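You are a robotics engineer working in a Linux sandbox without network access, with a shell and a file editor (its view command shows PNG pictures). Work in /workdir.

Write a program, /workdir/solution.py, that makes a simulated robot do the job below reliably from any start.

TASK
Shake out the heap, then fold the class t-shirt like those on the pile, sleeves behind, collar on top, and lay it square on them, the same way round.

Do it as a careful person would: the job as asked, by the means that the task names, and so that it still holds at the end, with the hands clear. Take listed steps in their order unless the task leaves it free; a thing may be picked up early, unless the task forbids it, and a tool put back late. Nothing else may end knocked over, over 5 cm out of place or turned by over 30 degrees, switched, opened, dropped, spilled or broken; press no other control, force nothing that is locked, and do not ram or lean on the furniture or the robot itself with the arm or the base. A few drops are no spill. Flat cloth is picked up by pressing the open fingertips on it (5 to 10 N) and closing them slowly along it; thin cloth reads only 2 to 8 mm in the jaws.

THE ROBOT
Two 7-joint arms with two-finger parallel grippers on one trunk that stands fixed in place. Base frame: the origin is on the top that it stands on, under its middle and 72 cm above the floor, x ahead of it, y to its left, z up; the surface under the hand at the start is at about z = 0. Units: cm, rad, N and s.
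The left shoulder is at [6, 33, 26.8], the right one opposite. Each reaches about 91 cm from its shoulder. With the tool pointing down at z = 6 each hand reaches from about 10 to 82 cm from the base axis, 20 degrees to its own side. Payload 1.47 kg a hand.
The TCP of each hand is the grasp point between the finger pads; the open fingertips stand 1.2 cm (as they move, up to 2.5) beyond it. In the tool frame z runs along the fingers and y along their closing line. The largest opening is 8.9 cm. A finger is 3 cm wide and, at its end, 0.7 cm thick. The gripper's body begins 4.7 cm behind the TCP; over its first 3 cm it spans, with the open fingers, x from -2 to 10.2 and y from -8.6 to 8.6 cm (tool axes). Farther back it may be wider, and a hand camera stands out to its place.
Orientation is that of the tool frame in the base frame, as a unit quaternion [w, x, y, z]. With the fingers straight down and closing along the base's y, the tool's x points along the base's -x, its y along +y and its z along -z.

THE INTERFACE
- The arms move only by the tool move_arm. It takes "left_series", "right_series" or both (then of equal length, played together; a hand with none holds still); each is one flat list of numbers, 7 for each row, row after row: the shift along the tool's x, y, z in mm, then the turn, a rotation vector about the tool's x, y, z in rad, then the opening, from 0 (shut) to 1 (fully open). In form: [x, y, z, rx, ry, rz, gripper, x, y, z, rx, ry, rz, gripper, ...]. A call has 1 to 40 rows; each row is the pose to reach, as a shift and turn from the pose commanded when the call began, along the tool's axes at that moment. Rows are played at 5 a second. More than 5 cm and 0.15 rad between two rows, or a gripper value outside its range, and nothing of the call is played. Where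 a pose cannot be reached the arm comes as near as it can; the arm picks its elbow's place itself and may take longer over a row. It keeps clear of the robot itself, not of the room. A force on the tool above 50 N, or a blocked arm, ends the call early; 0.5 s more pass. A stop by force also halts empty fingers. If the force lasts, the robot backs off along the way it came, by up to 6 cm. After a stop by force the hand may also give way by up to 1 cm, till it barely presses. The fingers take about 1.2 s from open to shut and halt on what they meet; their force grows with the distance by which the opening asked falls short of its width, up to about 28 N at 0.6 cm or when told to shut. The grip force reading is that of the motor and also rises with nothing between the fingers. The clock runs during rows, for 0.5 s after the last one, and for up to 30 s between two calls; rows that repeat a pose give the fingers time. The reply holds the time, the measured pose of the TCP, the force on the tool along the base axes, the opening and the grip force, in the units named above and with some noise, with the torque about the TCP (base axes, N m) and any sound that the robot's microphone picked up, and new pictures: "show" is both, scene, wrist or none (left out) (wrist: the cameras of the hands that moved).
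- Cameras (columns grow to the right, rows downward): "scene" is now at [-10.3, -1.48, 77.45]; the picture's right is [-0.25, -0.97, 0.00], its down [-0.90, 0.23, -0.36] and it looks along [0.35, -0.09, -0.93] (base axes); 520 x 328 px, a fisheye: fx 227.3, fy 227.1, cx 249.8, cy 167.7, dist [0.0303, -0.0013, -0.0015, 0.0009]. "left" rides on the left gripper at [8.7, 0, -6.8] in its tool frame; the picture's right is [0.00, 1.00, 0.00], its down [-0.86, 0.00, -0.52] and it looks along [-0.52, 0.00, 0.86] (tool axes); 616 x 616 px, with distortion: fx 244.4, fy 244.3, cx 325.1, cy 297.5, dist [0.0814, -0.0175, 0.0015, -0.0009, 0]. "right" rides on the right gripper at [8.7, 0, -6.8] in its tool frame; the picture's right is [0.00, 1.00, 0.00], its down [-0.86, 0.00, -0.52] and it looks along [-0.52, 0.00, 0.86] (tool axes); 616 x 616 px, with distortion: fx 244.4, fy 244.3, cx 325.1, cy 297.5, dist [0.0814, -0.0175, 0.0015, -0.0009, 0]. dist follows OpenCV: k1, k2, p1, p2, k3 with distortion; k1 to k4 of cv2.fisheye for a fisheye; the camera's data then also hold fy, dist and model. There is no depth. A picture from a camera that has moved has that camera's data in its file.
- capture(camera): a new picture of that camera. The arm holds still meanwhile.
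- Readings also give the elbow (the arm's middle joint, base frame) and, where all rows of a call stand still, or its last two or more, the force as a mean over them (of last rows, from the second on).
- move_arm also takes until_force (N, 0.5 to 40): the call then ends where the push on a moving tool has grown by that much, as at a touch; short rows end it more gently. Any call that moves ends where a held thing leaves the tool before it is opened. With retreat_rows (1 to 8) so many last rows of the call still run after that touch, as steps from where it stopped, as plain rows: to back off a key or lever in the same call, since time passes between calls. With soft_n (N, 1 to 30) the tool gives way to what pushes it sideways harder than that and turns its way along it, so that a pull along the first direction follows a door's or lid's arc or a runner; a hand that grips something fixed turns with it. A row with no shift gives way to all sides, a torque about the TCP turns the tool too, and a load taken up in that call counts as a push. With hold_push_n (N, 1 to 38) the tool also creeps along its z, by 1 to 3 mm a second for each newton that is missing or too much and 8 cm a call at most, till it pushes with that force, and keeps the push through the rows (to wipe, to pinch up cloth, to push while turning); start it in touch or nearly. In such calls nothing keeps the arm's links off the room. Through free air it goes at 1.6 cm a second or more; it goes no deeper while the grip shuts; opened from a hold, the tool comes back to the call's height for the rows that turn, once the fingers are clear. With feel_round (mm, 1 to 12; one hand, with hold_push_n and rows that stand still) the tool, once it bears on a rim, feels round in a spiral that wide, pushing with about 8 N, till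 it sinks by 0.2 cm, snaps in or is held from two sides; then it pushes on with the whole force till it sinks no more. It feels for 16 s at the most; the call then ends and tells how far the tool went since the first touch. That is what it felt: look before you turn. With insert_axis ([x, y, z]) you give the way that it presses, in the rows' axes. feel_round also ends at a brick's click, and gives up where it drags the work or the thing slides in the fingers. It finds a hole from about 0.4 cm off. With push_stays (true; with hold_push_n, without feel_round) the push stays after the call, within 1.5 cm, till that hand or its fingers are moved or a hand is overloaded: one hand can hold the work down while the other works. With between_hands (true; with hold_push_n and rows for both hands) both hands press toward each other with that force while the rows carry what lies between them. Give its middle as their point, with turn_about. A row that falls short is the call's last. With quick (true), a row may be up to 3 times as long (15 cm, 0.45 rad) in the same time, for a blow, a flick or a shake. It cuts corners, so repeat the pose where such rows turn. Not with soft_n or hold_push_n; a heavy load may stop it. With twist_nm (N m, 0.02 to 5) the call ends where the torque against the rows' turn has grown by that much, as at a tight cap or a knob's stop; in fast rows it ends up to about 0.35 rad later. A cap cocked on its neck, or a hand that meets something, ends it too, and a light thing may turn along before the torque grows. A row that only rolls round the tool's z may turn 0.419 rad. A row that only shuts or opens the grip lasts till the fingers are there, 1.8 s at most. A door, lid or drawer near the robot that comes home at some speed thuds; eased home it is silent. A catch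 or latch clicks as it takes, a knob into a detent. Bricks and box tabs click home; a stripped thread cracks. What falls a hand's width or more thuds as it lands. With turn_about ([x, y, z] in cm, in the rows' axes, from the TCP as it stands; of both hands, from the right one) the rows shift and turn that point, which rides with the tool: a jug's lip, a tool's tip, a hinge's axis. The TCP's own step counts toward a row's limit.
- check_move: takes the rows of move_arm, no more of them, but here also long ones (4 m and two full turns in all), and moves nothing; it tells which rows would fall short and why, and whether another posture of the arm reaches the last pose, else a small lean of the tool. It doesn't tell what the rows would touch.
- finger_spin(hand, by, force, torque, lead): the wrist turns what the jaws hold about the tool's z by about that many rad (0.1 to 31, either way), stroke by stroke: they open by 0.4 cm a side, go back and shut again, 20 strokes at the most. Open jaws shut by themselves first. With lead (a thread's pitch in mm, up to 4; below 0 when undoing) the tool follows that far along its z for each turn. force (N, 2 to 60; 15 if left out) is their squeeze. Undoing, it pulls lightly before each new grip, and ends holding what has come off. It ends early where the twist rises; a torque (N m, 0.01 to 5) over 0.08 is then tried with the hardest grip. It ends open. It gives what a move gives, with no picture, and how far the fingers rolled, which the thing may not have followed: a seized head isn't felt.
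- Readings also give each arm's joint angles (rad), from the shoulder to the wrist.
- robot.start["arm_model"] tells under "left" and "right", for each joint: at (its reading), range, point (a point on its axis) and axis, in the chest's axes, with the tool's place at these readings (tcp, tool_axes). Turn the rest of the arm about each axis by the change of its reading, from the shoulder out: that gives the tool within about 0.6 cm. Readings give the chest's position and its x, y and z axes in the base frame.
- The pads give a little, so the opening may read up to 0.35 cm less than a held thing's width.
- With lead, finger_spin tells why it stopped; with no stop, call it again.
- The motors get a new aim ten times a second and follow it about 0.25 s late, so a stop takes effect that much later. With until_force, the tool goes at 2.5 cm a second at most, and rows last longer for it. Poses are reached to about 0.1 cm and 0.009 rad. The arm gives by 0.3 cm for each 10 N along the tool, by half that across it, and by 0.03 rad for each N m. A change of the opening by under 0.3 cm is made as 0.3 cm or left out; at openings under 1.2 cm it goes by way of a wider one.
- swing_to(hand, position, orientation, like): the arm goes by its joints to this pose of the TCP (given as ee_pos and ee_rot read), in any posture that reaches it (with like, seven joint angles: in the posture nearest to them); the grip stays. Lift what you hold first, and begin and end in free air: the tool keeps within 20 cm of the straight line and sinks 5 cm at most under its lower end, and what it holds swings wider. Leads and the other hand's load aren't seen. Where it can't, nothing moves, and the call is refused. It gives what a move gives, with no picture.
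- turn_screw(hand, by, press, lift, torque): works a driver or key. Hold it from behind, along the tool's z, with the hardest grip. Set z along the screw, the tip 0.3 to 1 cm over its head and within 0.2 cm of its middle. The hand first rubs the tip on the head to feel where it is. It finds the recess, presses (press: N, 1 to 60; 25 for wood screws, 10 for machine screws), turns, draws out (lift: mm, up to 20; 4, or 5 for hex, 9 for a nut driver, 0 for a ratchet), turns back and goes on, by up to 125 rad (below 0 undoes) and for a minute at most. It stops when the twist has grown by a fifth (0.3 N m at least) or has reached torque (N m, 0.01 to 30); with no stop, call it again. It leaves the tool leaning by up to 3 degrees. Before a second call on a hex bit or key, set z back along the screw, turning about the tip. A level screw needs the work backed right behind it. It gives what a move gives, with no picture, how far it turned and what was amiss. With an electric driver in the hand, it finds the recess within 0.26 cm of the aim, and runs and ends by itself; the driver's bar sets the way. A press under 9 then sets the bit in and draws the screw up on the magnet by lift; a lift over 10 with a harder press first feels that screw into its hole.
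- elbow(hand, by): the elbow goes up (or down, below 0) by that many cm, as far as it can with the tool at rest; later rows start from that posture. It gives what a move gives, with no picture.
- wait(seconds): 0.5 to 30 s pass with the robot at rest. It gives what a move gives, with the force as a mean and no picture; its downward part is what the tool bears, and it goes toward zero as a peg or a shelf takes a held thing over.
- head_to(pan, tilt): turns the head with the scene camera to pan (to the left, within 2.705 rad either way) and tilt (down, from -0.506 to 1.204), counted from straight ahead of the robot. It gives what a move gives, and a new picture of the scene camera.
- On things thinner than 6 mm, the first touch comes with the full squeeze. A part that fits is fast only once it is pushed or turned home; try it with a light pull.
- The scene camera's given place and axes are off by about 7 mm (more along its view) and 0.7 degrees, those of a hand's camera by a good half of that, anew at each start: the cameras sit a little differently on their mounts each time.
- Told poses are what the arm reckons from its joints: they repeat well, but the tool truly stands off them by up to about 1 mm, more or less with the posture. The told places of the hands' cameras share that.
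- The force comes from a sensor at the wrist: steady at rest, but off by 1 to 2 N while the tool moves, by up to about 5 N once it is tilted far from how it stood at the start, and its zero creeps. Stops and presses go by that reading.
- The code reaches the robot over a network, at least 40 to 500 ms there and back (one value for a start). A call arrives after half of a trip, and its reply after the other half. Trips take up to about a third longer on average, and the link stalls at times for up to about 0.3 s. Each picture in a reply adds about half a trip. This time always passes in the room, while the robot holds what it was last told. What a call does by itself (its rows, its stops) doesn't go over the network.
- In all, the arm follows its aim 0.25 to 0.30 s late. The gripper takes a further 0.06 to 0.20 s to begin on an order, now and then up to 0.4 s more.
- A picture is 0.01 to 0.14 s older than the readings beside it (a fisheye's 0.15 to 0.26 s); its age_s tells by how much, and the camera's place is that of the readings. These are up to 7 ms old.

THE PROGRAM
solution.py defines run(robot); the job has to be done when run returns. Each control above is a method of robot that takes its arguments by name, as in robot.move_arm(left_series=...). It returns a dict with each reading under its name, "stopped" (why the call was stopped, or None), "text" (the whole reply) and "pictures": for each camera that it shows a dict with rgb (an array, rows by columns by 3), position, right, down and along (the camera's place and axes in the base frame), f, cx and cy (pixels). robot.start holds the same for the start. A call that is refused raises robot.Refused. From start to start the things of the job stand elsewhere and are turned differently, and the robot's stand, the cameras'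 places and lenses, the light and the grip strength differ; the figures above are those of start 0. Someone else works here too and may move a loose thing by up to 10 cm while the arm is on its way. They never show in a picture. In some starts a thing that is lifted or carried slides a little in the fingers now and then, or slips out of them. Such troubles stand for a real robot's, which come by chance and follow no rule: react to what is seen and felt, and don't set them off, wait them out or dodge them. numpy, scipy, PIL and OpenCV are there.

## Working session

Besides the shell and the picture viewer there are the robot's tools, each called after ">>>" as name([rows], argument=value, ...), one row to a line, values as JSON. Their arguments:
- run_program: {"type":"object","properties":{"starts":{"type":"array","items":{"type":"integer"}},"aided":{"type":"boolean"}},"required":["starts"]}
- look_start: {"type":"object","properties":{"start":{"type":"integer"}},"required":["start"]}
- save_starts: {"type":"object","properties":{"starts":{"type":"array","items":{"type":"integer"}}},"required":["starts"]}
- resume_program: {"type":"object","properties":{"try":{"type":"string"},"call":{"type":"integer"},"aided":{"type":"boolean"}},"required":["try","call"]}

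Start 0 reads:
t: 0.0
left_ee_pos: [31.81, -4.28, 37.21]
left_ee_rot: [0.0, -0.001, 1.0, 0.0]
left_wrist_force: [0.0, 0.0, 0.0]
left_wrist_torque: [0.0, 0.0, 0.0]
left_grip_width: 8.88
left_grasp_force: 0.1
left_joint angles: [0.916, -0.075, 0.047, 1.712, 0.003, 1.504, -2.178]
left_elbow: [7.61, 30.5, 56.42]
right_ee_pos: [34.56, -52.34, 33.41]
right_ee_rot: [0.0, 0.0, 1.0, 0.0]
right_wrist_force: [0.0, 0.0, 0.0]
right_wrist_torque: [0.0, 0.0, 0.0]
right_grip_width: 8.88
right_grasp_force: 0.0
right_joint angles: [-0.962, -0.478, 0.283, 2.169, 0.129, 1.433, 2.416]
right_elbow: [2.09, -24.8, 55.1]
chest position: [-0.01, 0.01, 26.81]
chest axes: [[1.0, 0.0002, 0.0], [-0.0002, 1.0, 0.0], [0.0, 0.0, 1.0]]
head pan, tilt: [-0.255, 1.201]
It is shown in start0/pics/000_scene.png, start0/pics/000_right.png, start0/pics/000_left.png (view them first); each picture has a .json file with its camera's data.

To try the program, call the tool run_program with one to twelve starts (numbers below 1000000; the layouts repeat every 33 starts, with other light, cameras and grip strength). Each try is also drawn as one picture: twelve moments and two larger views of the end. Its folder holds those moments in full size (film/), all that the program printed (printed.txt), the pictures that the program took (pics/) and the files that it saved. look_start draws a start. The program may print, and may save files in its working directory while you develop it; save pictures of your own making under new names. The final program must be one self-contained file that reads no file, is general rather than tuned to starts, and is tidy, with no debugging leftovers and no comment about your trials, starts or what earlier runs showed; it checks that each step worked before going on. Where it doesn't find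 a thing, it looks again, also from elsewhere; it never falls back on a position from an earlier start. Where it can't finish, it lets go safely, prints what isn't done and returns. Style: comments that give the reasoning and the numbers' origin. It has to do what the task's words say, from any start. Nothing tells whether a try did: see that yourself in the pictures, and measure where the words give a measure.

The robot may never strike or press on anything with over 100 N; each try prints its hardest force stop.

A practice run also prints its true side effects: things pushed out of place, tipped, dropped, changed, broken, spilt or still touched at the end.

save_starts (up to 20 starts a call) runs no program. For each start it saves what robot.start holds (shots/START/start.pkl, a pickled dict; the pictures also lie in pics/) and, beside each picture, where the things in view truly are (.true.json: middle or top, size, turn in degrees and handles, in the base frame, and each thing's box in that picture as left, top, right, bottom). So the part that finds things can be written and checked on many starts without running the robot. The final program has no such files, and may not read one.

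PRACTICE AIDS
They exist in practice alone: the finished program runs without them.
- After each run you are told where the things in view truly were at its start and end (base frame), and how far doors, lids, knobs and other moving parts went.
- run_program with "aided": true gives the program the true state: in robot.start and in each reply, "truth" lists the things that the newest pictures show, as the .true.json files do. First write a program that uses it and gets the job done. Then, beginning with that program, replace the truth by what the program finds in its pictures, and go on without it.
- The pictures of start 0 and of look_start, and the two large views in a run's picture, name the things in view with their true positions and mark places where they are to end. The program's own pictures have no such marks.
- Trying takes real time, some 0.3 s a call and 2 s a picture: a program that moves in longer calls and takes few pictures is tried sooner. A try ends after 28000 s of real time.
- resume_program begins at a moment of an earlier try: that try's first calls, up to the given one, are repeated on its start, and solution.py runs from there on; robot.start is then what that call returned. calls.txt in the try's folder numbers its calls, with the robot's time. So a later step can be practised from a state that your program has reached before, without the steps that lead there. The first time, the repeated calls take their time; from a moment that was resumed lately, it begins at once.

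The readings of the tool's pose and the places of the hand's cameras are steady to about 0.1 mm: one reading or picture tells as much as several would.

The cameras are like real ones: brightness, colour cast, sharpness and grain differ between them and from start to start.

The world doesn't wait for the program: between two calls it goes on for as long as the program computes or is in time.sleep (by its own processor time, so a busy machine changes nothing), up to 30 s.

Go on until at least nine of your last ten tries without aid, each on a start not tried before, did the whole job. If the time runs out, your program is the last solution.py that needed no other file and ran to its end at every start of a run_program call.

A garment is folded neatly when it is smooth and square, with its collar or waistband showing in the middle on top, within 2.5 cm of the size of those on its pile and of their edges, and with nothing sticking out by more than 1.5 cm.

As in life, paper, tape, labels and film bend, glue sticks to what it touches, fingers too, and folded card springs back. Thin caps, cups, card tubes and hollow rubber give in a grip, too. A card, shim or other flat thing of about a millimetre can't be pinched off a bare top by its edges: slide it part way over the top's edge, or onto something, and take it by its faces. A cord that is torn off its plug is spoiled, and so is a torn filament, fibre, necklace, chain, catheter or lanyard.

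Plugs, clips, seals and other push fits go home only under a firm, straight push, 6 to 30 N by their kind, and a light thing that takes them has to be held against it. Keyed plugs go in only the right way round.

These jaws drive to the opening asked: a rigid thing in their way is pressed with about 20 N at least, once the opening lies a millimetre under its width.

```bash
cd /workdir; ls -laR . | head -50; cat start0/pics/*.json; nproc; free -g; python3 -c "import sys, numpy, scipy, cv2; print(sys.version, numpy.__version__, scipy.__version__, cv2.__version__)"; pip list 2>/dev/null
```

```text
.:
total 16
drwxr-xr-x  4 agent agent 4096 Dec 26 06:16 .
drwxr-xr-x 22 root  root  4096 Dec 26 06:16 ..
drwxr-xr-x  2 agent agent 4096 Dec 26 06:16 pics
drwxr-xr-x  3 agent agent 4096 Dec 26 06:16 start0

./pics:
total 8
drwxr-xr-x 2 agent agent 4096 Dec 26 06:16 .
drwxr-xr-x 4 agent agent 4096 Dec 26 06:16 ..

./start0:
total 12
drwxr-xr-x 3 agent agent 4096 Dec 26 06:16 .
drwxr-xr-x 4 agent agent 4096 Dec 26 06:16 ..
drwxr-xr-x 2 agent agent 4096 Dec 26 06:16 pics

./start0/pics:
total 1128
drwxr-xr-x 2 agent agent   4096 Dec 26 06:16 .
drwxr-xr-x 3 agent agent   4096 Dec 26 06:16 ..
-rw-r--r-- 1 agent agent    272 Jan  1  1970 000_left.json
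-rw-r--r-- 1 agent agent 416696 Jan  1  1970 000_left.png
-rw-r--r-- 1 agent agent    273 Jan  1  1970 000_right.json
-rw-r--r-- 1 agent agent 462191 Jan  1  1970 000_right.png
-rw-r--r-- 1 agent agent    271 Jan  1  1970 000_scene.json
-rw-r--r-- 1 agent agent 253153 Jan  1  1970 000_scene.png
{"position": [23.16, -4.34, 44.02], "right": [-0.0005, 1.0, -0.001], "down": [0.8556, 0.0009, 0.5177], "along": [0.5177, -0.0006, -0.8556], "f": 244.4, "cx": 325.1, "cy": 297.5, "fy": 244.3, "dist": [0.0814, -0.0175, 0.0015, -0.0009, 0], "model": "radial", "age_s": 0.047}{"position": [25.99, -52.35, 40.17], "right": [0.0004, 1.0, -0.0015], "down": [0.8557, 0.0005, 0.5174], "along": [0.5174, -0.0014, -0.8557], "f": 244.4, "cx": 325.1, "cy": 297.5, "fy": 244.3, "dist": [0.0814, -0.0175, 0.0015, -0.0009, 0], "model": "radial", "age_s": 0.032}{"position": [-10.3, -1.48, 77.45], "right": [-0.2519, -0.9677, 0.0], "down": [-0.902, 0.2348, -0.3624], "along": [0.3507, -0.0913, -0.932], "f": 227.3, "cx": 249.8, "cy": 167.7, "fy": 227.1, "dist": [0.0303, -0.0013, -0.0015, 0.0009], "model": "fisheye", "age_s": 0.187}2
               total        used        free      shared  buff/cache   available
Mem:               3           0           3           0           0           3
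Swap:              0           0           0
3.13.15 (main, Aug  5 2026, 12:25:43) [GCC 15.3.0] 2.3.5 1.16.1 4.12.0
```

View /workdir/start0/pics/000_scene.png

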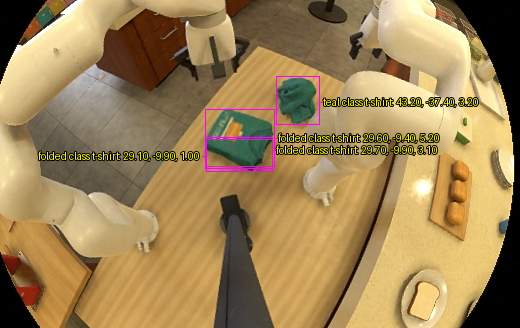

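View /workdir/start0/pics/000_right.png

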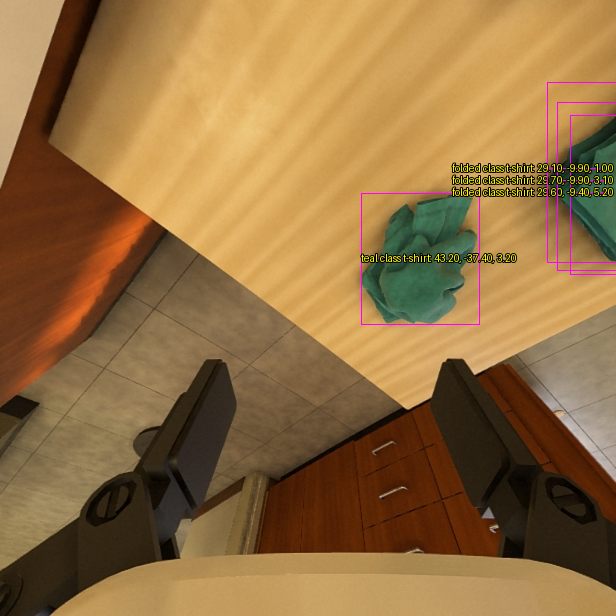

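View /workdir/start0/pics/000_left.png

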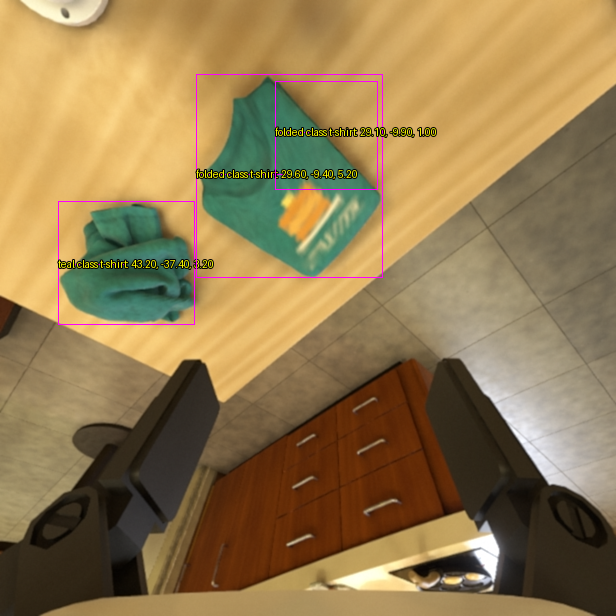

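>>> save_starts(starts=[0,1,2,3,4,5,6,7,8,9,10,11,12,13,14,15,16,17,18,19])

```text
shots/0: start.pkl, pics/000_scene.true.json, pics/000_right.true.json, pics/000_left.true.json
shots/1: start.pkl, pics/000_scene.true.json, pics/000_right.true.json, pics/000_left.true.json
shots/2: start.pkl, pics/000_scene.true.json, pics/000_right.true.json, pics/000_left.true.json
shots/3: start.pkl, pics/000_scene.true.json, pics/000_right.true.json, pics/000_left.true.json
shots/4: start.pkl, pics/000_scene.true.json, pics/000_right.true.json, pics/000_left.true.json
shots/5: start.pkl, pics/000_scene.true.json, pics/000_right.true.json, pics/000_left.true.json
shots/6: start.pkl, pics/000_scene.true.json, pics/000_right.true.json, pics/000_left.true.json
shots/7: start.pkl, pics/000_scene.true.json, pics/000_right.true.json, pics/000_left.true.json
shots/8: start.pkl, pics/000_scene.true.json, pics/000_right.true.json, pics/000_left.true.json
shots/9: start.pkl, pics/000_scene.true.json, pics/000_right.true.json, pics/000_left.true.json
shots/10: start.pkl, pics/000_scene.true.json, pics/000_right.true.json, pics/000_left.true.json
shots/11: start.pkl, pics/000_scene.true.json, pics/000_right.true.json, pics/000_left.true.json
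shots/12: start.pkl, pics/000_scene.true.json, pics/000_right.true.json, pics/000_left.true.json
shots/13: start.pkl, pics/000_scene.true.json, pics/000_right.true.json, pics/000_left.true.json
shots/14: start.pkl, pics/000_scene.true.json, pics/000_right.true.json, pics/000_left.true.json
shots/15: start.pkl, pics/000_scene.true.json, pics/000_right.true.json, pics/000_left.true.json
shots/16: start.pkl, pics/000_scene.true.json, pics/000_right.true.json, pics/000_left.true.json
shots/17: start.pkl, pics/000_scene.true.json, pics/000_right.true.json, pics/000_left.true.json
shots/18: start.pkl, pics/000_scene.true.json, pics/000_right.true.json, pics/000_left.true.json
shots/19: start.pkl, pics/000_scene.true.json, pics/000_right.true.json, pics/000_left.true.json
```

>>> look_start(start=1)

```text
t: 0.0
left_ee_pos: [41.83, 27.14, 31.58]
left_ee_rot: [-0.001, -0.002, 1.0, 0.001]
left_wrist_force: [0.0, 0.0, 0.0]
left_wrist_torque: [0.0, 0.0, 0.0]
left_grip_width: 8.88
left_grasp_force: 0.1
left_joint angles: [1.115, -0.571, -0.73, 2.157, -0.372, 1.443, -2.618]
left_elbow: [3.6, 45.79, 53.6]
right_ee_pos: [38.86, -4.73, 31.47]
right_ee_rot: [0.0, 0.0, 1.0, 0.0]
right_wrist_force: [0.0, 0.0, 0.0]
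right_wrist_torque: [0.0, 0.0, 0.0]
right_grip_width: 8.88
right_grasp_force: 0.2
right_joint angles: [0.625, -0.157, 0.079, 1.96, 0.012, 1.337, -2.443]
right_elbow: [6.29, -32.32, 56.61]
chest position: [-0.0, 0.01, 26.8]
chest axes: [[1.0, 0.0004, 0.0], [-0.0004, 1.0, 0.0], [0.0, 0.0, 1.0]]
head pan, tilt: [0.412, 1.201]
pictures: runs/002_start1/pics/000_scene.png, runs/002_start1/pics/000_right.png, runs/002_start1/pics/000_left.png
```

>>> save_starts(starts=[20,21,22,23,24,25,26,27,28,29,30,31,32,33,34,35])

```text
shots/20: start.pkl, pics/000_scene.true.json, pics/000_right.true.json, pics/000_left.true.json
shots/21: start.pkl, pics/000_scene.true.json, pics/000_right.true.json, pics/000_left.true.json
shots/22: start.pkl, pics/000_scene.true.json, pics/000_right.true.json, pics/000_left.true.json
shots/23: start.pkl, pics/000_scene.true.json, pics/000_right.true.json, pics/000_left.true.json
shots/24: start.pkl, pics/000_scene.true.json, pics/000_right.true.json, pics/000_left.true.json
shots/25: start.pkl, pics/000_scene.true.json, pics/000_right.true.json, pics/000_left.true.json
shots/26: start.pkl, pics/000_scene.true.json, pics/000_right.true.json, pics/000_left.true.json
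shots/27: start.pkl, pics/000_scene.true.json, pics/000_right.true.json, pics/000_left.true.json
shots/28: start.pkl, pics/000_scene.true.json, pics/000_right.true.json, pics/000_left.true.json
shots/29: start.pkl, pics/000_scene.true.json, pics/000_right.true.json, pics/000_left.true.json
shots/30: start.pkl, pics/000_scene.true.json, pics/000_right.true.json, pics/000_left.true.json
shots/31: start.pkl, pics/000_scene.true.json, pics/000_right.true.json, pics/000_left.true.json
shots/32: start.pkl, pics/000_scene.true.json, pics/000_right.true.json, pics/000_left.true.json
shots/33: start.pkl, pics/000_scene.true.json, pics/000_right.true.json, pics/000_left.true.json
shots/34: start.pkl, pics/000_scene.true.json, pics/000_right.true.json, pics/000_left.true.json
shots/35: start.pkl, pics/000_scene.true.json, pics/000_right.true.json, pics/000_left.true.json
```

```bash
cd /workdir; ls shots/0 shots/0/pics; cat shots/0/pics/*.true.json; python3 -c "
import pickle
d=pickle.load(open('shots/0/start.pkl','rb'))
for k,v in d.items():
    if k=='pictures':
        for c,p in v.items(): print(c,{a:(b if a!='rgb' else b.shape) for a,b in p.items()})
    else: print(k,':',v)
"
```

```text
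shots/0:
pics
start.pkl

shots/0/pics:
000_left.json
000_left.png
000_left.true.json
000_right.json
000_right.png
000_right.true.json
000_scene.json
000_scene.png
000_scene.true.json
{"time_s": 0.0, "things": [{"name": "teal class t-shirt", "centre": [43.2, -37.4, 3.2], "corners": [[55.0, -40.6, 0.3], [54.2, -34.9, 0.4], [32.0, -31.3, 0.8], [32.7, -40.3, 0.2]], "top_z": 11.1, "own_corners": [[49.1, -32.0, 0.1], [44.0, -37.2, 0.1], [33.1, -32.9, 0.1], [52.3, -39.9, 0.1]], "lies_open": 0.21, "neck": [35.3, -40.9, 0.5], "box": [58, 201, 194, 324]}, {"name": "folded class t-shirt", "centre": [29.6, -9.4, 5.2], "size": [18.9, 22.9, 2.1], "yaw": 141.0, "tilt": 0, "foot_top_z": [4.2, 6.2], "box": [196, 74, 382, 277]}, {"name": "folded class t-shirt", "centre": [29.7, -9.9, 3.1], "size": [18.9, 22.9, 2.1], "yaw": 142.0, "tilt": 0, "foot_top_z": [1.8, 4.3]}, {"name": "folded class t-shirt", "centre": [29.1, -9.9, 1.0], "size": [18.9, 22.9, 2.1], "yaw": 140.0, "tilt": 0, "foot_top_z": [-0.2, 2.2], "box": [275, 81, 377, 189]}]}{"time_s": 0.0, "things": [{"name": "teal class t-shirt", "centre": [43.2, -37.4, 3.2], "corners": [[55.0, -40.6, 0.3], [54.2, -34.9, 0.4], [32.0, -31.3, 0.8], [32.7, -40.3, 0.2]], "top_z": 11.1, "own_corners": [[49.1, -32.0, 0.1], [44.0, -37.2, 0.1], [33.1, -32.9, 0.1], [52.3, -39.9, 0.1]], "lies_open": 0.21, "neck": [35.3, -40.9, 0.5], "box": [361, 193, 479, 324]}, {"name": "folded class t-shirt", "centre": [29.6, -9.4, 5.2], "size": [18.9, 22.9, 2.1], "yaw": 141.0, "tilt": 0, "foot_top_z": [4.2, 6.2], "box": [570, 115, 651, 274]}, {"name": "folded class t-shirt", "centre": [29.7, -9.9, 3.1], "size": [18.9, 22.9, 2.1], "yaw": 142.0, "tilt": 0, "foot_top_z": [1.8, 4.3], "box": [557, 102, 651, 270]}, {"name": "folded class t-shirt", "centre": [29.1, -9.9, 1.0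], "size": [18.9, 22.9, 2.1], "yaw": 140.0, "tilt": 0, "foot_top_z": [-0.2, 2.2], "box": [547, 82, 651, 262]}]}{"time_s": 0.0, "things": [{"name": "teal class t-shirt", "centre": [43.2, -37.4, 3.2], "corners": [[55.0, -40.6, 0.3], [54.2, -34.9, 0.4], [32.0, -31.3, 0.8], [32.7, -40.3, 0.2]], "top_z": 11.1, "own_corners": [[49.1, -32.0, 0.1], [44.0, -37.2, 0.1], [33.1, -32.9, 0.1], [52.3, -39.9, 0.1]], "lies_open": 0.21, "neck": [35.3, -40.9, 0.5], "box": [276, 76, 319, 124]}, {"name": "folded class t-shirt", "centre": [29.6, -9.4, 5.2], "size": [18.9, 22.9, 2.1], "yaw": 141.0, "tilt": 0, "foot_top_z": [4.2, 6.2], "box": [205, 109, 274, 166]}, {"name": "folded class t-shirt", "centre": [29.7, -9.9, 3.1], "size": [18.9, 22.9, 2.1], "yaw": 142.0, "tilt": 0, "foot_top_z": [1.8, 4.3], "box": [205, 137, 272, 168]}, {"name": "folded class t-shirt", "centre": [29.1, -9.9, 1.0], "size": [18.9, 22.9, 2.1], "yaw": 140.0, "tilt": 0, "foot_top_z": [-0.2, 2.2], "box": [206, 139, 272, 171]}]}stopped : None
text : t: 0.0
left_ee_pos: [31.81, -4.28, 37.21]
left_ee_rot: [0.0, -0.001, 1.0, 0.0]
left_wrist_force: [0.0, 0.0, 0.0]
left_wrist_torque: [0.0, 0.0, 0.0]
left_grip_width: 8.88
left_grasp_force: 0.1
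left_joint angles: [0.916, -0.075, 0.047, 1.712, 0.003, 1.504, -2.178]
left_elbow: [7.61, 30.5, 56.42]
right_ee_pos: [34.56, -52.34, 33.41]
right_ee_rot: [0.0, 0.0, 1.0, 0.0]
right_wrist_force: [0.0, 0.0, 0.0]
right_wrist_torque: [0.0, 0.0, 0.0]
right_grip_width: 8.88
right_grasp_force: 0.0
right_joint angles: [-0.962, -0.478, 0.283, 2.169, 0.129, 1.433, 2.416]
right_elbow: [2.09, -24.8, 55.1]
chest position: [-0.01, 0.01, 26.81]
chest axes: [[1.0, 0.0002, 0.0], [-0.0002, 1.0, 0.0], [0.0, 0.0, 1.0]]
head pan, tilt: [-0.255, 1.201]
t : 0.0
left_ee_pos : [31.81, -4.28, 37.21]
left_ee_rot : [0.0, -0.001, 1.0, 0.0]
left_wrist_force : [0.0, 0.0, 0.0]
left_wrist_torque : [0.0, 0.0, 0.0]
left_grip_width : 8.88
left_grasp_force : 0.1
left_joint angles : [0.916, -0.075, 0.047, 1.712, 0.003, 1.504, -2.178]
left_elbow : [7.61, 30.5, 56.42]
right_ee_pos : [34.56, -52.34, 33.41]
right_ee_rot : [0.0, 0.0, 1.0, 0.0]
right_wrist_force : [0.0, 0.0, 0.0]
right_wrist_torque : [0.0, 0.0, 0.0]
right_grip_width : 8.88
right_grasp_force : 0.0
right_joint angles : [-0.962, -0.478, 0.283, 2.169, 0.129, 1.433, 2.416]
right_elbow : [2.09, -24.8, 55.1]
chest position : [-0.01, 0.01, 26.81]
chest axes : [[1.0, 0.0002, 0.0], [-0.0002, 1.0, 0.0], [0.0, 0.0, 1.0]]
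head pan, tilt : [-0.255, 1.201]
scene {'position': array([-10.3 ,  -1.48,  77.45]), 'right': array([-0.2519, -0.9677,  0.    ]), 'down': array([-0.902 ,  0.2348, -0.3624]), 'along': array([ 0.3507, -0.0913, -0.932 ]), 'f': 227.3, 'cx': 249.8, 'cy': 167.7, 'fy': 227.1, 'dist': array([ 0.0303, -0.0013, -0.0015,  0.0009]), 'model': 'fisheye', 'age_s': 0.187, 'rgb': (328, 520, 3)}
right {'position': array([ 25.99, -52.35,  40.17]), 'right': array([ 4.0e-04,  1.0e+00, -1.5e-03]), 'down': array([8.557e-01, 5.000e-04, 5.174e-01]), 'along': array([ 0.5174, -0.0014, -0.8557]), 'f': 244.4, 'cx': 325.1, 'cy': 297.5, 'fy': 244.3, 'dist': array([ 0.0814, -0.0175,  0.0015, -0.0009,  0.    ]), 'model': 'radial', 'age_s': 0.032, 'rgb': (616, 616, 3)}
left {'position': array([23.16, -4.34, 44.02]), 'right': array([-5.e-04,  1.e+00, -1.e-03]), 'down': array([0.8556, 0.0009, 0.5177]), 'along': array([ 5.177e-01, -6.000e-04, -8.556e-01]), 'f': 244.4, 'cx': 325.1, 'cy': 297.5, 'fy': 244.3, 'dist': array([ 0.0814, -0.0175,  0.0015, -0.0009,  0.    ]), 'model': 'radial', 'age_s': 0.047, 'rgb': (616, 616, 3)}
arm_model : {'left': {'at': [0.91647, -0.0754, 0.04677, 1.71217, 0.00297, 1.5043, -2.178], 'range': [[-3.05433, 3.05433], [-2.02458, 2.05949], [-3.05433, 3.05433], [-0.05236, 3.15905], [-3.05433, 3.05433], [-1.65806, 3.10669], [-3.05433, 3.05433]], 'point': [[6.0, 33.0, 0.0], [6.0, 33.0, 0.0], [4.66, 34.75, 29.22], [7.64, 30.45, 29.62], [27.44, 1.97, 35.09], [27.44, 1.97, 35.09], [31.79, -4.27, 25.4]], 'axis': [[0.0, 0.0, -1.0], [0.7934, 0.6087, 0.0], [0.0459, -0.0598, -0.9972], [0.8209, 0.5711, 0.0035], [-0.57, 0.819, 0.0659], [0.8208, 0.5712, 0.0006], [-0.0008, 0.0002, 1.0]], 'slides': [False, False, False, False, False, False, False], 'tcp': [31.8, -4.27, 10.42], 'tool_axes': [[-1.0, -0.0009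, -0.0008], [-0.0009, 1.0, -0.0002], [0.0008, -0.0002, -1.0]]}, 'right': {'at': [-0.96185, -0.4777, 0.28309, 2.16979, 0.12985, 1.43361, 2.41484], 'range': [[-3.05433, 3.05433], [-2.02458, 2.05949], [-3.05433, 3.05433], [-0.05236, 3.15905], [-3.05433, 3.05433], [-1.65806, 3.10669], [-3.05433, 3.05433]], 'point': [[6.0, -33.0, 0.0], [6.0, -33.0, 0.0], [-1.7, -21.95, 26.02], [2.06, -24.79, 28.34], [28.87, -47.28, 31.29], [28.87, -47.28, 31.29], [34.55, -52.33, 21.59]], 'axis': [[0.0, 0.0, 1.0], [0.8202, 0.572, 0.0], [-0.2629, 0.377, 0.8881], [0.6456, 0.7528, -0.1284], [0.7404, -0.6582, -0.1363], [0.6644, 0.7474, -0.0001], [0.0003, -0.0005, -1.0]], 'slides': [False, False, False, False, False, False, False], 'tcp': [34.56, -52.34, 6.61], 'tool_axes': [[-1.0, -0.0001, -0.0003], [-0.0001, 1.0, -0.0005], [0.0003, -0.0005, -1.0]]}}
```

```bash
cd /workdir; mkdir -p dev v; cat > dev/sheet.py <<'E'
import json,cv2,numpy as np,pickle
ims=[]
for s in range(36):
    th={}
    things=[]
    for c in ['scene','left','right']:
        t=json.load(open(f'shots/{s}/pics/000_{c}.true.json'))['things']
        for a in t:
            th[(a['name'],tuple(a['centre']))]=a
    d=pickle.load(open(f'shots/{s}/start.pkl','rb'))
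    print(s,'L',d['left_ee_pos'],'R',d['right_ee_pos'],d['head pan, tilt'],d['pictures']['scene']['position'], d['chest position'])
    for a in th.values():
        print('    ',a['name'],a['centre'],a.get('size',''),a.get('yaw',''),a.get('top_z',''),a.get('lies_open',''))
    im=cv2.imread(f'shots/{s}/pics/000_scene.png');cv2.putText(im,str(s),(5,25),0,0.9,(255,255,255),2)
    ims.append(im)
for k in range(3):
    rows=[np.hstack(ims[k*12+i*3:k*12+i*3+3]) for i in range(4)]
    cv2.imwrite(f'v/sheet{k}.jpg',np.vstack(rows))
E
python3 dev/sheet.py
```

```text
0 L [31.81, -4.28, 37.21] R [34.56, -52.34, 33.41] [-0.255, 1.201] [-10.3   -1.48  77.45] [-0.01, 0.01, 26.81]
     teal class t-shirt [43.2, -37.4, 3.2]   11.1 0.21
     folded class t-shirt [29.6, -9.4, 5.2] [18.9, 22.9, 2.1] 141.0  
     folded class t-shirt [29.7, -9.9, 3.1] [18.9, 22.9, 2.1] 142.0  
     folded class t-shirt [29.1, -9.9, 1.0] [18.9, 22.9, 2.1] 140.0  
1 L [41.83, 27.14, 31.58] R [38.86, -4.73, 31.47] [0.412, 1.201] [-10.6    2.36  77.46] [-0.0, 0.01, 26.8]
     teal class t-shirt [20.2, 1.6, 3.2]   11.1 0.21
2 L [31.72, -4.44, 37.26] R [42.51, -47.9, 28.07] [-1.283, 0.846] [-13.62  -8.04  80.01] [0.01, -0.01, 26.81]
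     teal class t-shirt [39.4, -45.2, 3.2]   11.1 0.21
     folded class t-shirt [29.7, -10.8, 5.2] [18.9, 22.9, 2.1] 143.0  
     folded class t-shirt [29.9, -11.3, 3.1] [18.9, 22.9, 2.1] 143.0  
     folded class t-shirt [29.3, -11.4, 1.0] [18.9, 22.9, 2.1] 142.0  
3 L [35.09, 30.18, 35.99] R [39.02, -2.99, 31.33] [0.459, 1.201] [-10.72   2.6   77.46] [0.0, 0.02, 26.81]
     teal class t-shirt [29.6, 9.5, 3.2]   11.1 0.21
4 L [42.62, 37.48, 29.38] R [46.27, -1.47, 33.23] [0.159, 1.201] [-10.19   0.92  77.46] [0.0, -0.0, 26.81]
     teal class t-shirt [24.2, 5.4, 3.2]   11.1 0.2
5 L [48.03, 44.53, 28.59] R [46.25, 1.26, 36.26] [-0.583, 1.201] [-11.08  -3.25  77.46] [-0.01, -0.01, 26.79]
     teal class t-shirt [26.0, 4.0, 3.2]   11.1 0.21
6 L [43.61, 47.17, 33.36] R [46.21, 2.82, 27.49] [0.466, 0.834] [-8.45  3.79 80.12] [-0.0, 0.01, 26.8]
     teal class t-shirt [19.7, 10.1, 3.2]   11.1 0.2
7 L [38.9, -4.36, 29.42] R [41.98, -48.4, 27.28] [-0.332, 0.531] [-6.8  -3.16 82.9 ] [0.01, -0.01, 26.81]
     teal class t-shirt [36.9, -43.7, 3.2]   11.1 0.2
     folded class t-shirt [33.3, -6.2, 5.2] [18.9, 22.9, 2.1] 124.0  
     folded class t-shirt [32.8, -5.7, 3.1] [18.9, 22.9, 2.1] 124.0  
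     folded class t-shirt [32.4, -5.7, 1.0] [18.9, 22.9, 2.1] 123.0  
8 L [36.54, 48.02, 36.51] R [38.83, 5.0, 28.67] [0.311, 1.201] [-10.4    1.79  77.46] [0.01, -0.0, 26.78]
     teal class t-shirt [18.1, 14.7, 3.2]   11.1 0.21
9 L [41.84, 33.84, 34.13] R [46.25, -2.03, 27.44] [-0.021, 1.201] [-10.11  -0.13  77.45] [0.0, -0.0, 26.81]
     teal class t-shirt [16.9, 7.4, 3.2]   11.1 0.21
10 L [35.23, 50.73, 32.76] R [46.25, 1.96, 29.97] [0.234, 1.201] [-10.28   1.37  77.46] [-0.0, -0.01, 26.8]
     teal class t-shirt [16.6, 11.2, 3.2]   11.1 0.21
11 L [45.43, -8.89, 26.45] R [42.68, -44.05, 26.85] [-0.953, 1.018] [-11.78  -5.93  78.66] [-0.01, -0.01, 26.8]
     teal class t-shirt [41.8, -46.4, 3.2]   11.1 0.2
     folded class t-shirt [32.5, -5.8, 5.2] [18.9, 22.9, 2.1] 127.0  
     folded class t-shirt [32.0, -5.4, 3.1] [18.9, 22.9, 2.1] 127.0  
     folded class t-shirt [31.4, -5.3, 1.0] [18.9, 22.9, 2.1] 126.0  
12 L [39.52, 36.37, 35.6] R [46.28, 0.72, 33.9] [0.834, 1.026] [-11.15   5.35  78.61] [-0.0, -0.0, 26.81]
     teal class t-shirt [17.4, 10.4, 3.2]   11.1 0.21
13 L [45.81, 38.63, 31.53] R [46.29, -1.08, 36.73] [-0.25, 0.773] [-7.5  -2.17 80.64] [0.02, 0.0, 26.8]
     teal class t-shirt [29.5, 9.0, 3.2]   11.1 0.21
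14 L [31.81, -4.14, 37.23] R [33.74, -41.88, 35.31] [-0.85, 0.606] [-9.73 -7.13 82.16] [-0.0, 0.0, 26.79]
     teal class t-shirt [41.9, -47.0, 3.2]   11.1 0.21
     folded class t-shirt [30.4, -9.6, 5.2] [18.9, 22.9, 2.1] 134.0  
     folded class t-shirt [30.2, -9.7, 3.1] [18.9, 22.9, 2.1] 135.0  
     folded class t-shirt [29.7, -9.6, 1.0] [18.9, 22.9, 2.1] 133.0  
15 L [40.76, 44.7, 35.64] R [46.27, -1.37, 30.2] [0.017, 1.019] [-8.73  0.13 78.64] [-0.0, -0.0, 26.81]
     teal class t-shirt [17.3, 8.0, 3.2]   11.1 0.21
16 L [37.91, 48.54, 37.2] R [46.32, 0.07, 31.85] [0.511, 1.03] [-9.72  3.52 78.58] [0.01, 0.02, 26.79]
     teal class t-shirt [21.3, 21.5, 3.2]   11.1 0.21
17 L [40.1, 49.9, 32.35] R [46.25, 1.46, 31.93] [0.367, 1.138] [-10.04   2.29  77.84] [0.0, -0.01, 26.81]
     teal class t-shirt [17.2, 8.6, 3.2]   11.1 0.21
18 L [43.9, 45.18, 31.24] R [46.16, -3.2, 26.86] [0.241, 1.201] [-10.28   1.41  77.46] [0.0, 0.02, 26.81]
     teal class t-shirt [26.2, 10.6, 3.2]   11.1 0.21
19 L [41.01, 49.26, 27.8] R [46.21, 1.5, 27.6] [0.651, 1.201] [-11.32   3.57  77.46] [-0.02, -0.01, 26.8]
     teal class t-shirt [22.6, 14.6, 3.2]   11.1 0.21
20 L [38.26, 51.42, 33.23] R [38.37, 7.78, 34.59] [0.723, 0.892] [-9.91  5.36 79.64] [0.0, -0.01, 26.79]
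     teal class t-shirt [22.9, 18.4, 3.2]   11.1 0.21
21 L [47.46, 44.4, 26.59] R [38.93, -4.39, 32.79] [-0.265, 0.824] [-7.79 -2.23 80.21] [0.0, 0.0, 26.79]
     teal class t-shirt [27.5, 9.5, 3.2]   11.1 0.21
22 L [42.22, 46.45, 32.03] R [45.43, 8.8, 29.59] [0.482, 1.042] [-9.71  3.29 78.49] [-0.0, 0.01, 26.81]
     teal class t-shirt [24.8, 13.1, 3.2]   11.1 0.2
23 L [41.77, 38.02, 31.51] R [46.21, -1.58, 37.03] [-0.6, 0.972] [-9.73 -4.29 79.  ] [-0.02, -0.0, 26.8]
     teal class t-shirt [19.4, -0.5, 3.2]   11.1 0.21
24 L [46.27, 38.6, 33.33] R [39.0, -3.75, 32.37] [-0.145, 1.063] [-9.12 -1.02 78.34] [0.01, 0.0, 26.81]
     teal class t-shirt [16.6, 9.1, 3.2]   11.1 0.21
25 L [37.16, 52.16, 34.1] R [46.18, 3.07, 31.58] [-0.026, 1.154] [-9.74 -0.17 77.73] [0.0, 0.0, 26.8]
     teal class t-shirt [21.9, 6.9, 3.2]   11.1 0.21
26 L [37.24, 38.86, 36.89] R [46.09, 3.38, 34.57] [-0.063, 0.838] [-7.59 -0.52 80.08] [-0.0, 0.0, 26.79]
     teal class t-shirt [22.2, 17.9, 3.2]   11.1 0.21
27 L [41.45, 48.87, 30.45] R [38.91, 4.37, 33.33] [-0.04, 1.075] [-9.13 -0.28 78.26] [-0.0, 0.01, 26.8]
     teal class t-shirt [21.0, 4.8, 3.2]   11.1 0.21
28 L [49.47, -2.87, 29.31] R [28.89, -40.59, 26.45] [-0.368, 0.546] [-6.96 -3.48 82.72] [0.01, 0.01, 26.8]
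     teal class t-shirt [38.0, -44.2, 3.2]   11.1 0.21
     folded class t-shirt [25.8, -6.6, 5.2] [18.9, 22.9, 2.1] 113.0  
     folded class t-shirt [25.9, -6.5, 3.1] [18.9, 22.9, 2.1] 114.0  
     folded class t-shirt [25.5, -6.4, 1.0] [18.9, 22.9, 2.1] 113.0  
29 L [33.91, 31.42, 35.85] R [46.16, -2.99, 35.02] [-0.257, 0.96] [-8.57 -1.95 79.1 ] [-0.0, 0.01, 26.81]
     teal class t-shirt [23.0, 6.1, 3.2]   11.1 0.21
30 L [44.97, 48.79, 34.46] R [38.68, 6.25, 34.0] [0.496, 1.105] [-10.16   3.15  78.05] [-0.01, 0.01, 26.8]
     teal class t-shirt [23.6, 8.8, 3.2]   11.1 0.2
31 L [38.62, 25.55, 28.99] R [56.9, -6.88, 27.21] [-0.382, 1.038] [-9.38 -2.66 78.51] [-0.01, -0.01, 26.8]
     teal class t-shirt [23.2, 0.5, 3.2]   11.1 0.21
32 L [43.9, 45.52, 36.8] R [38.47, 7.23, 35.46] [-0.4, 1.077] [-9.68 -2.68 78.24] [-0.01, 0.0, 26.8]
     teal class t-shirt [26.5, 10.6, 3.2]   11.1 0.2
33 L [38.98, -4.15, 33.48] R [43.79, -46.7, 29.87] [-0.215, 1.201] [-10.25  -1.25  77.46] [0.01, 0.0, 26.81]
     teal class t-shirt [43.2, -37.4, 3.2]   11.1 0.21
     folded class t-shirt [29.6, -9.4, 5.2] [18.9, 22.9, 2.1] 141.0  
     folded class t-shirt [29.7, -9.9, 3.1] [18.9, 22.9, 2.1] 142.0  
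     folded class t-shirt [29.1, -9.9, 1.0] [18.9, 22.9, 2.1] 140.0  
34 L [37.76, 26.73, 29.61] R [38.29, -8.24, 31.55] [0.649, 1.201] [-11.31   3.56  77.46] [0.01, 0.0, 26.8]
     teal class t-shirt [20.2, 1.6, 3.2]   11.1 0.21
35 L [46.26, -0.61, 35.52] R [37.04, -52.24, 33.3] [-1.028, 0.857] [-11.7   -7.13  79.93] [-0.02, 0.01, 26.79]
     teal class t-shirt [39.4, -45.1, 3.2]   11.1 0.21
     folded class t-shirt [29.7, -10.8, 5.2] [18.9, 22.9, 2.1] 143.0  
     folded class t-shirt [29.9, -11.3, 3.1] [18.9, 22.9, 2.1] 143.0  
     folded class t-shirt [29.3, -11.4, 1.0] [18.9, 22.9, 2.1] 142.0  
```

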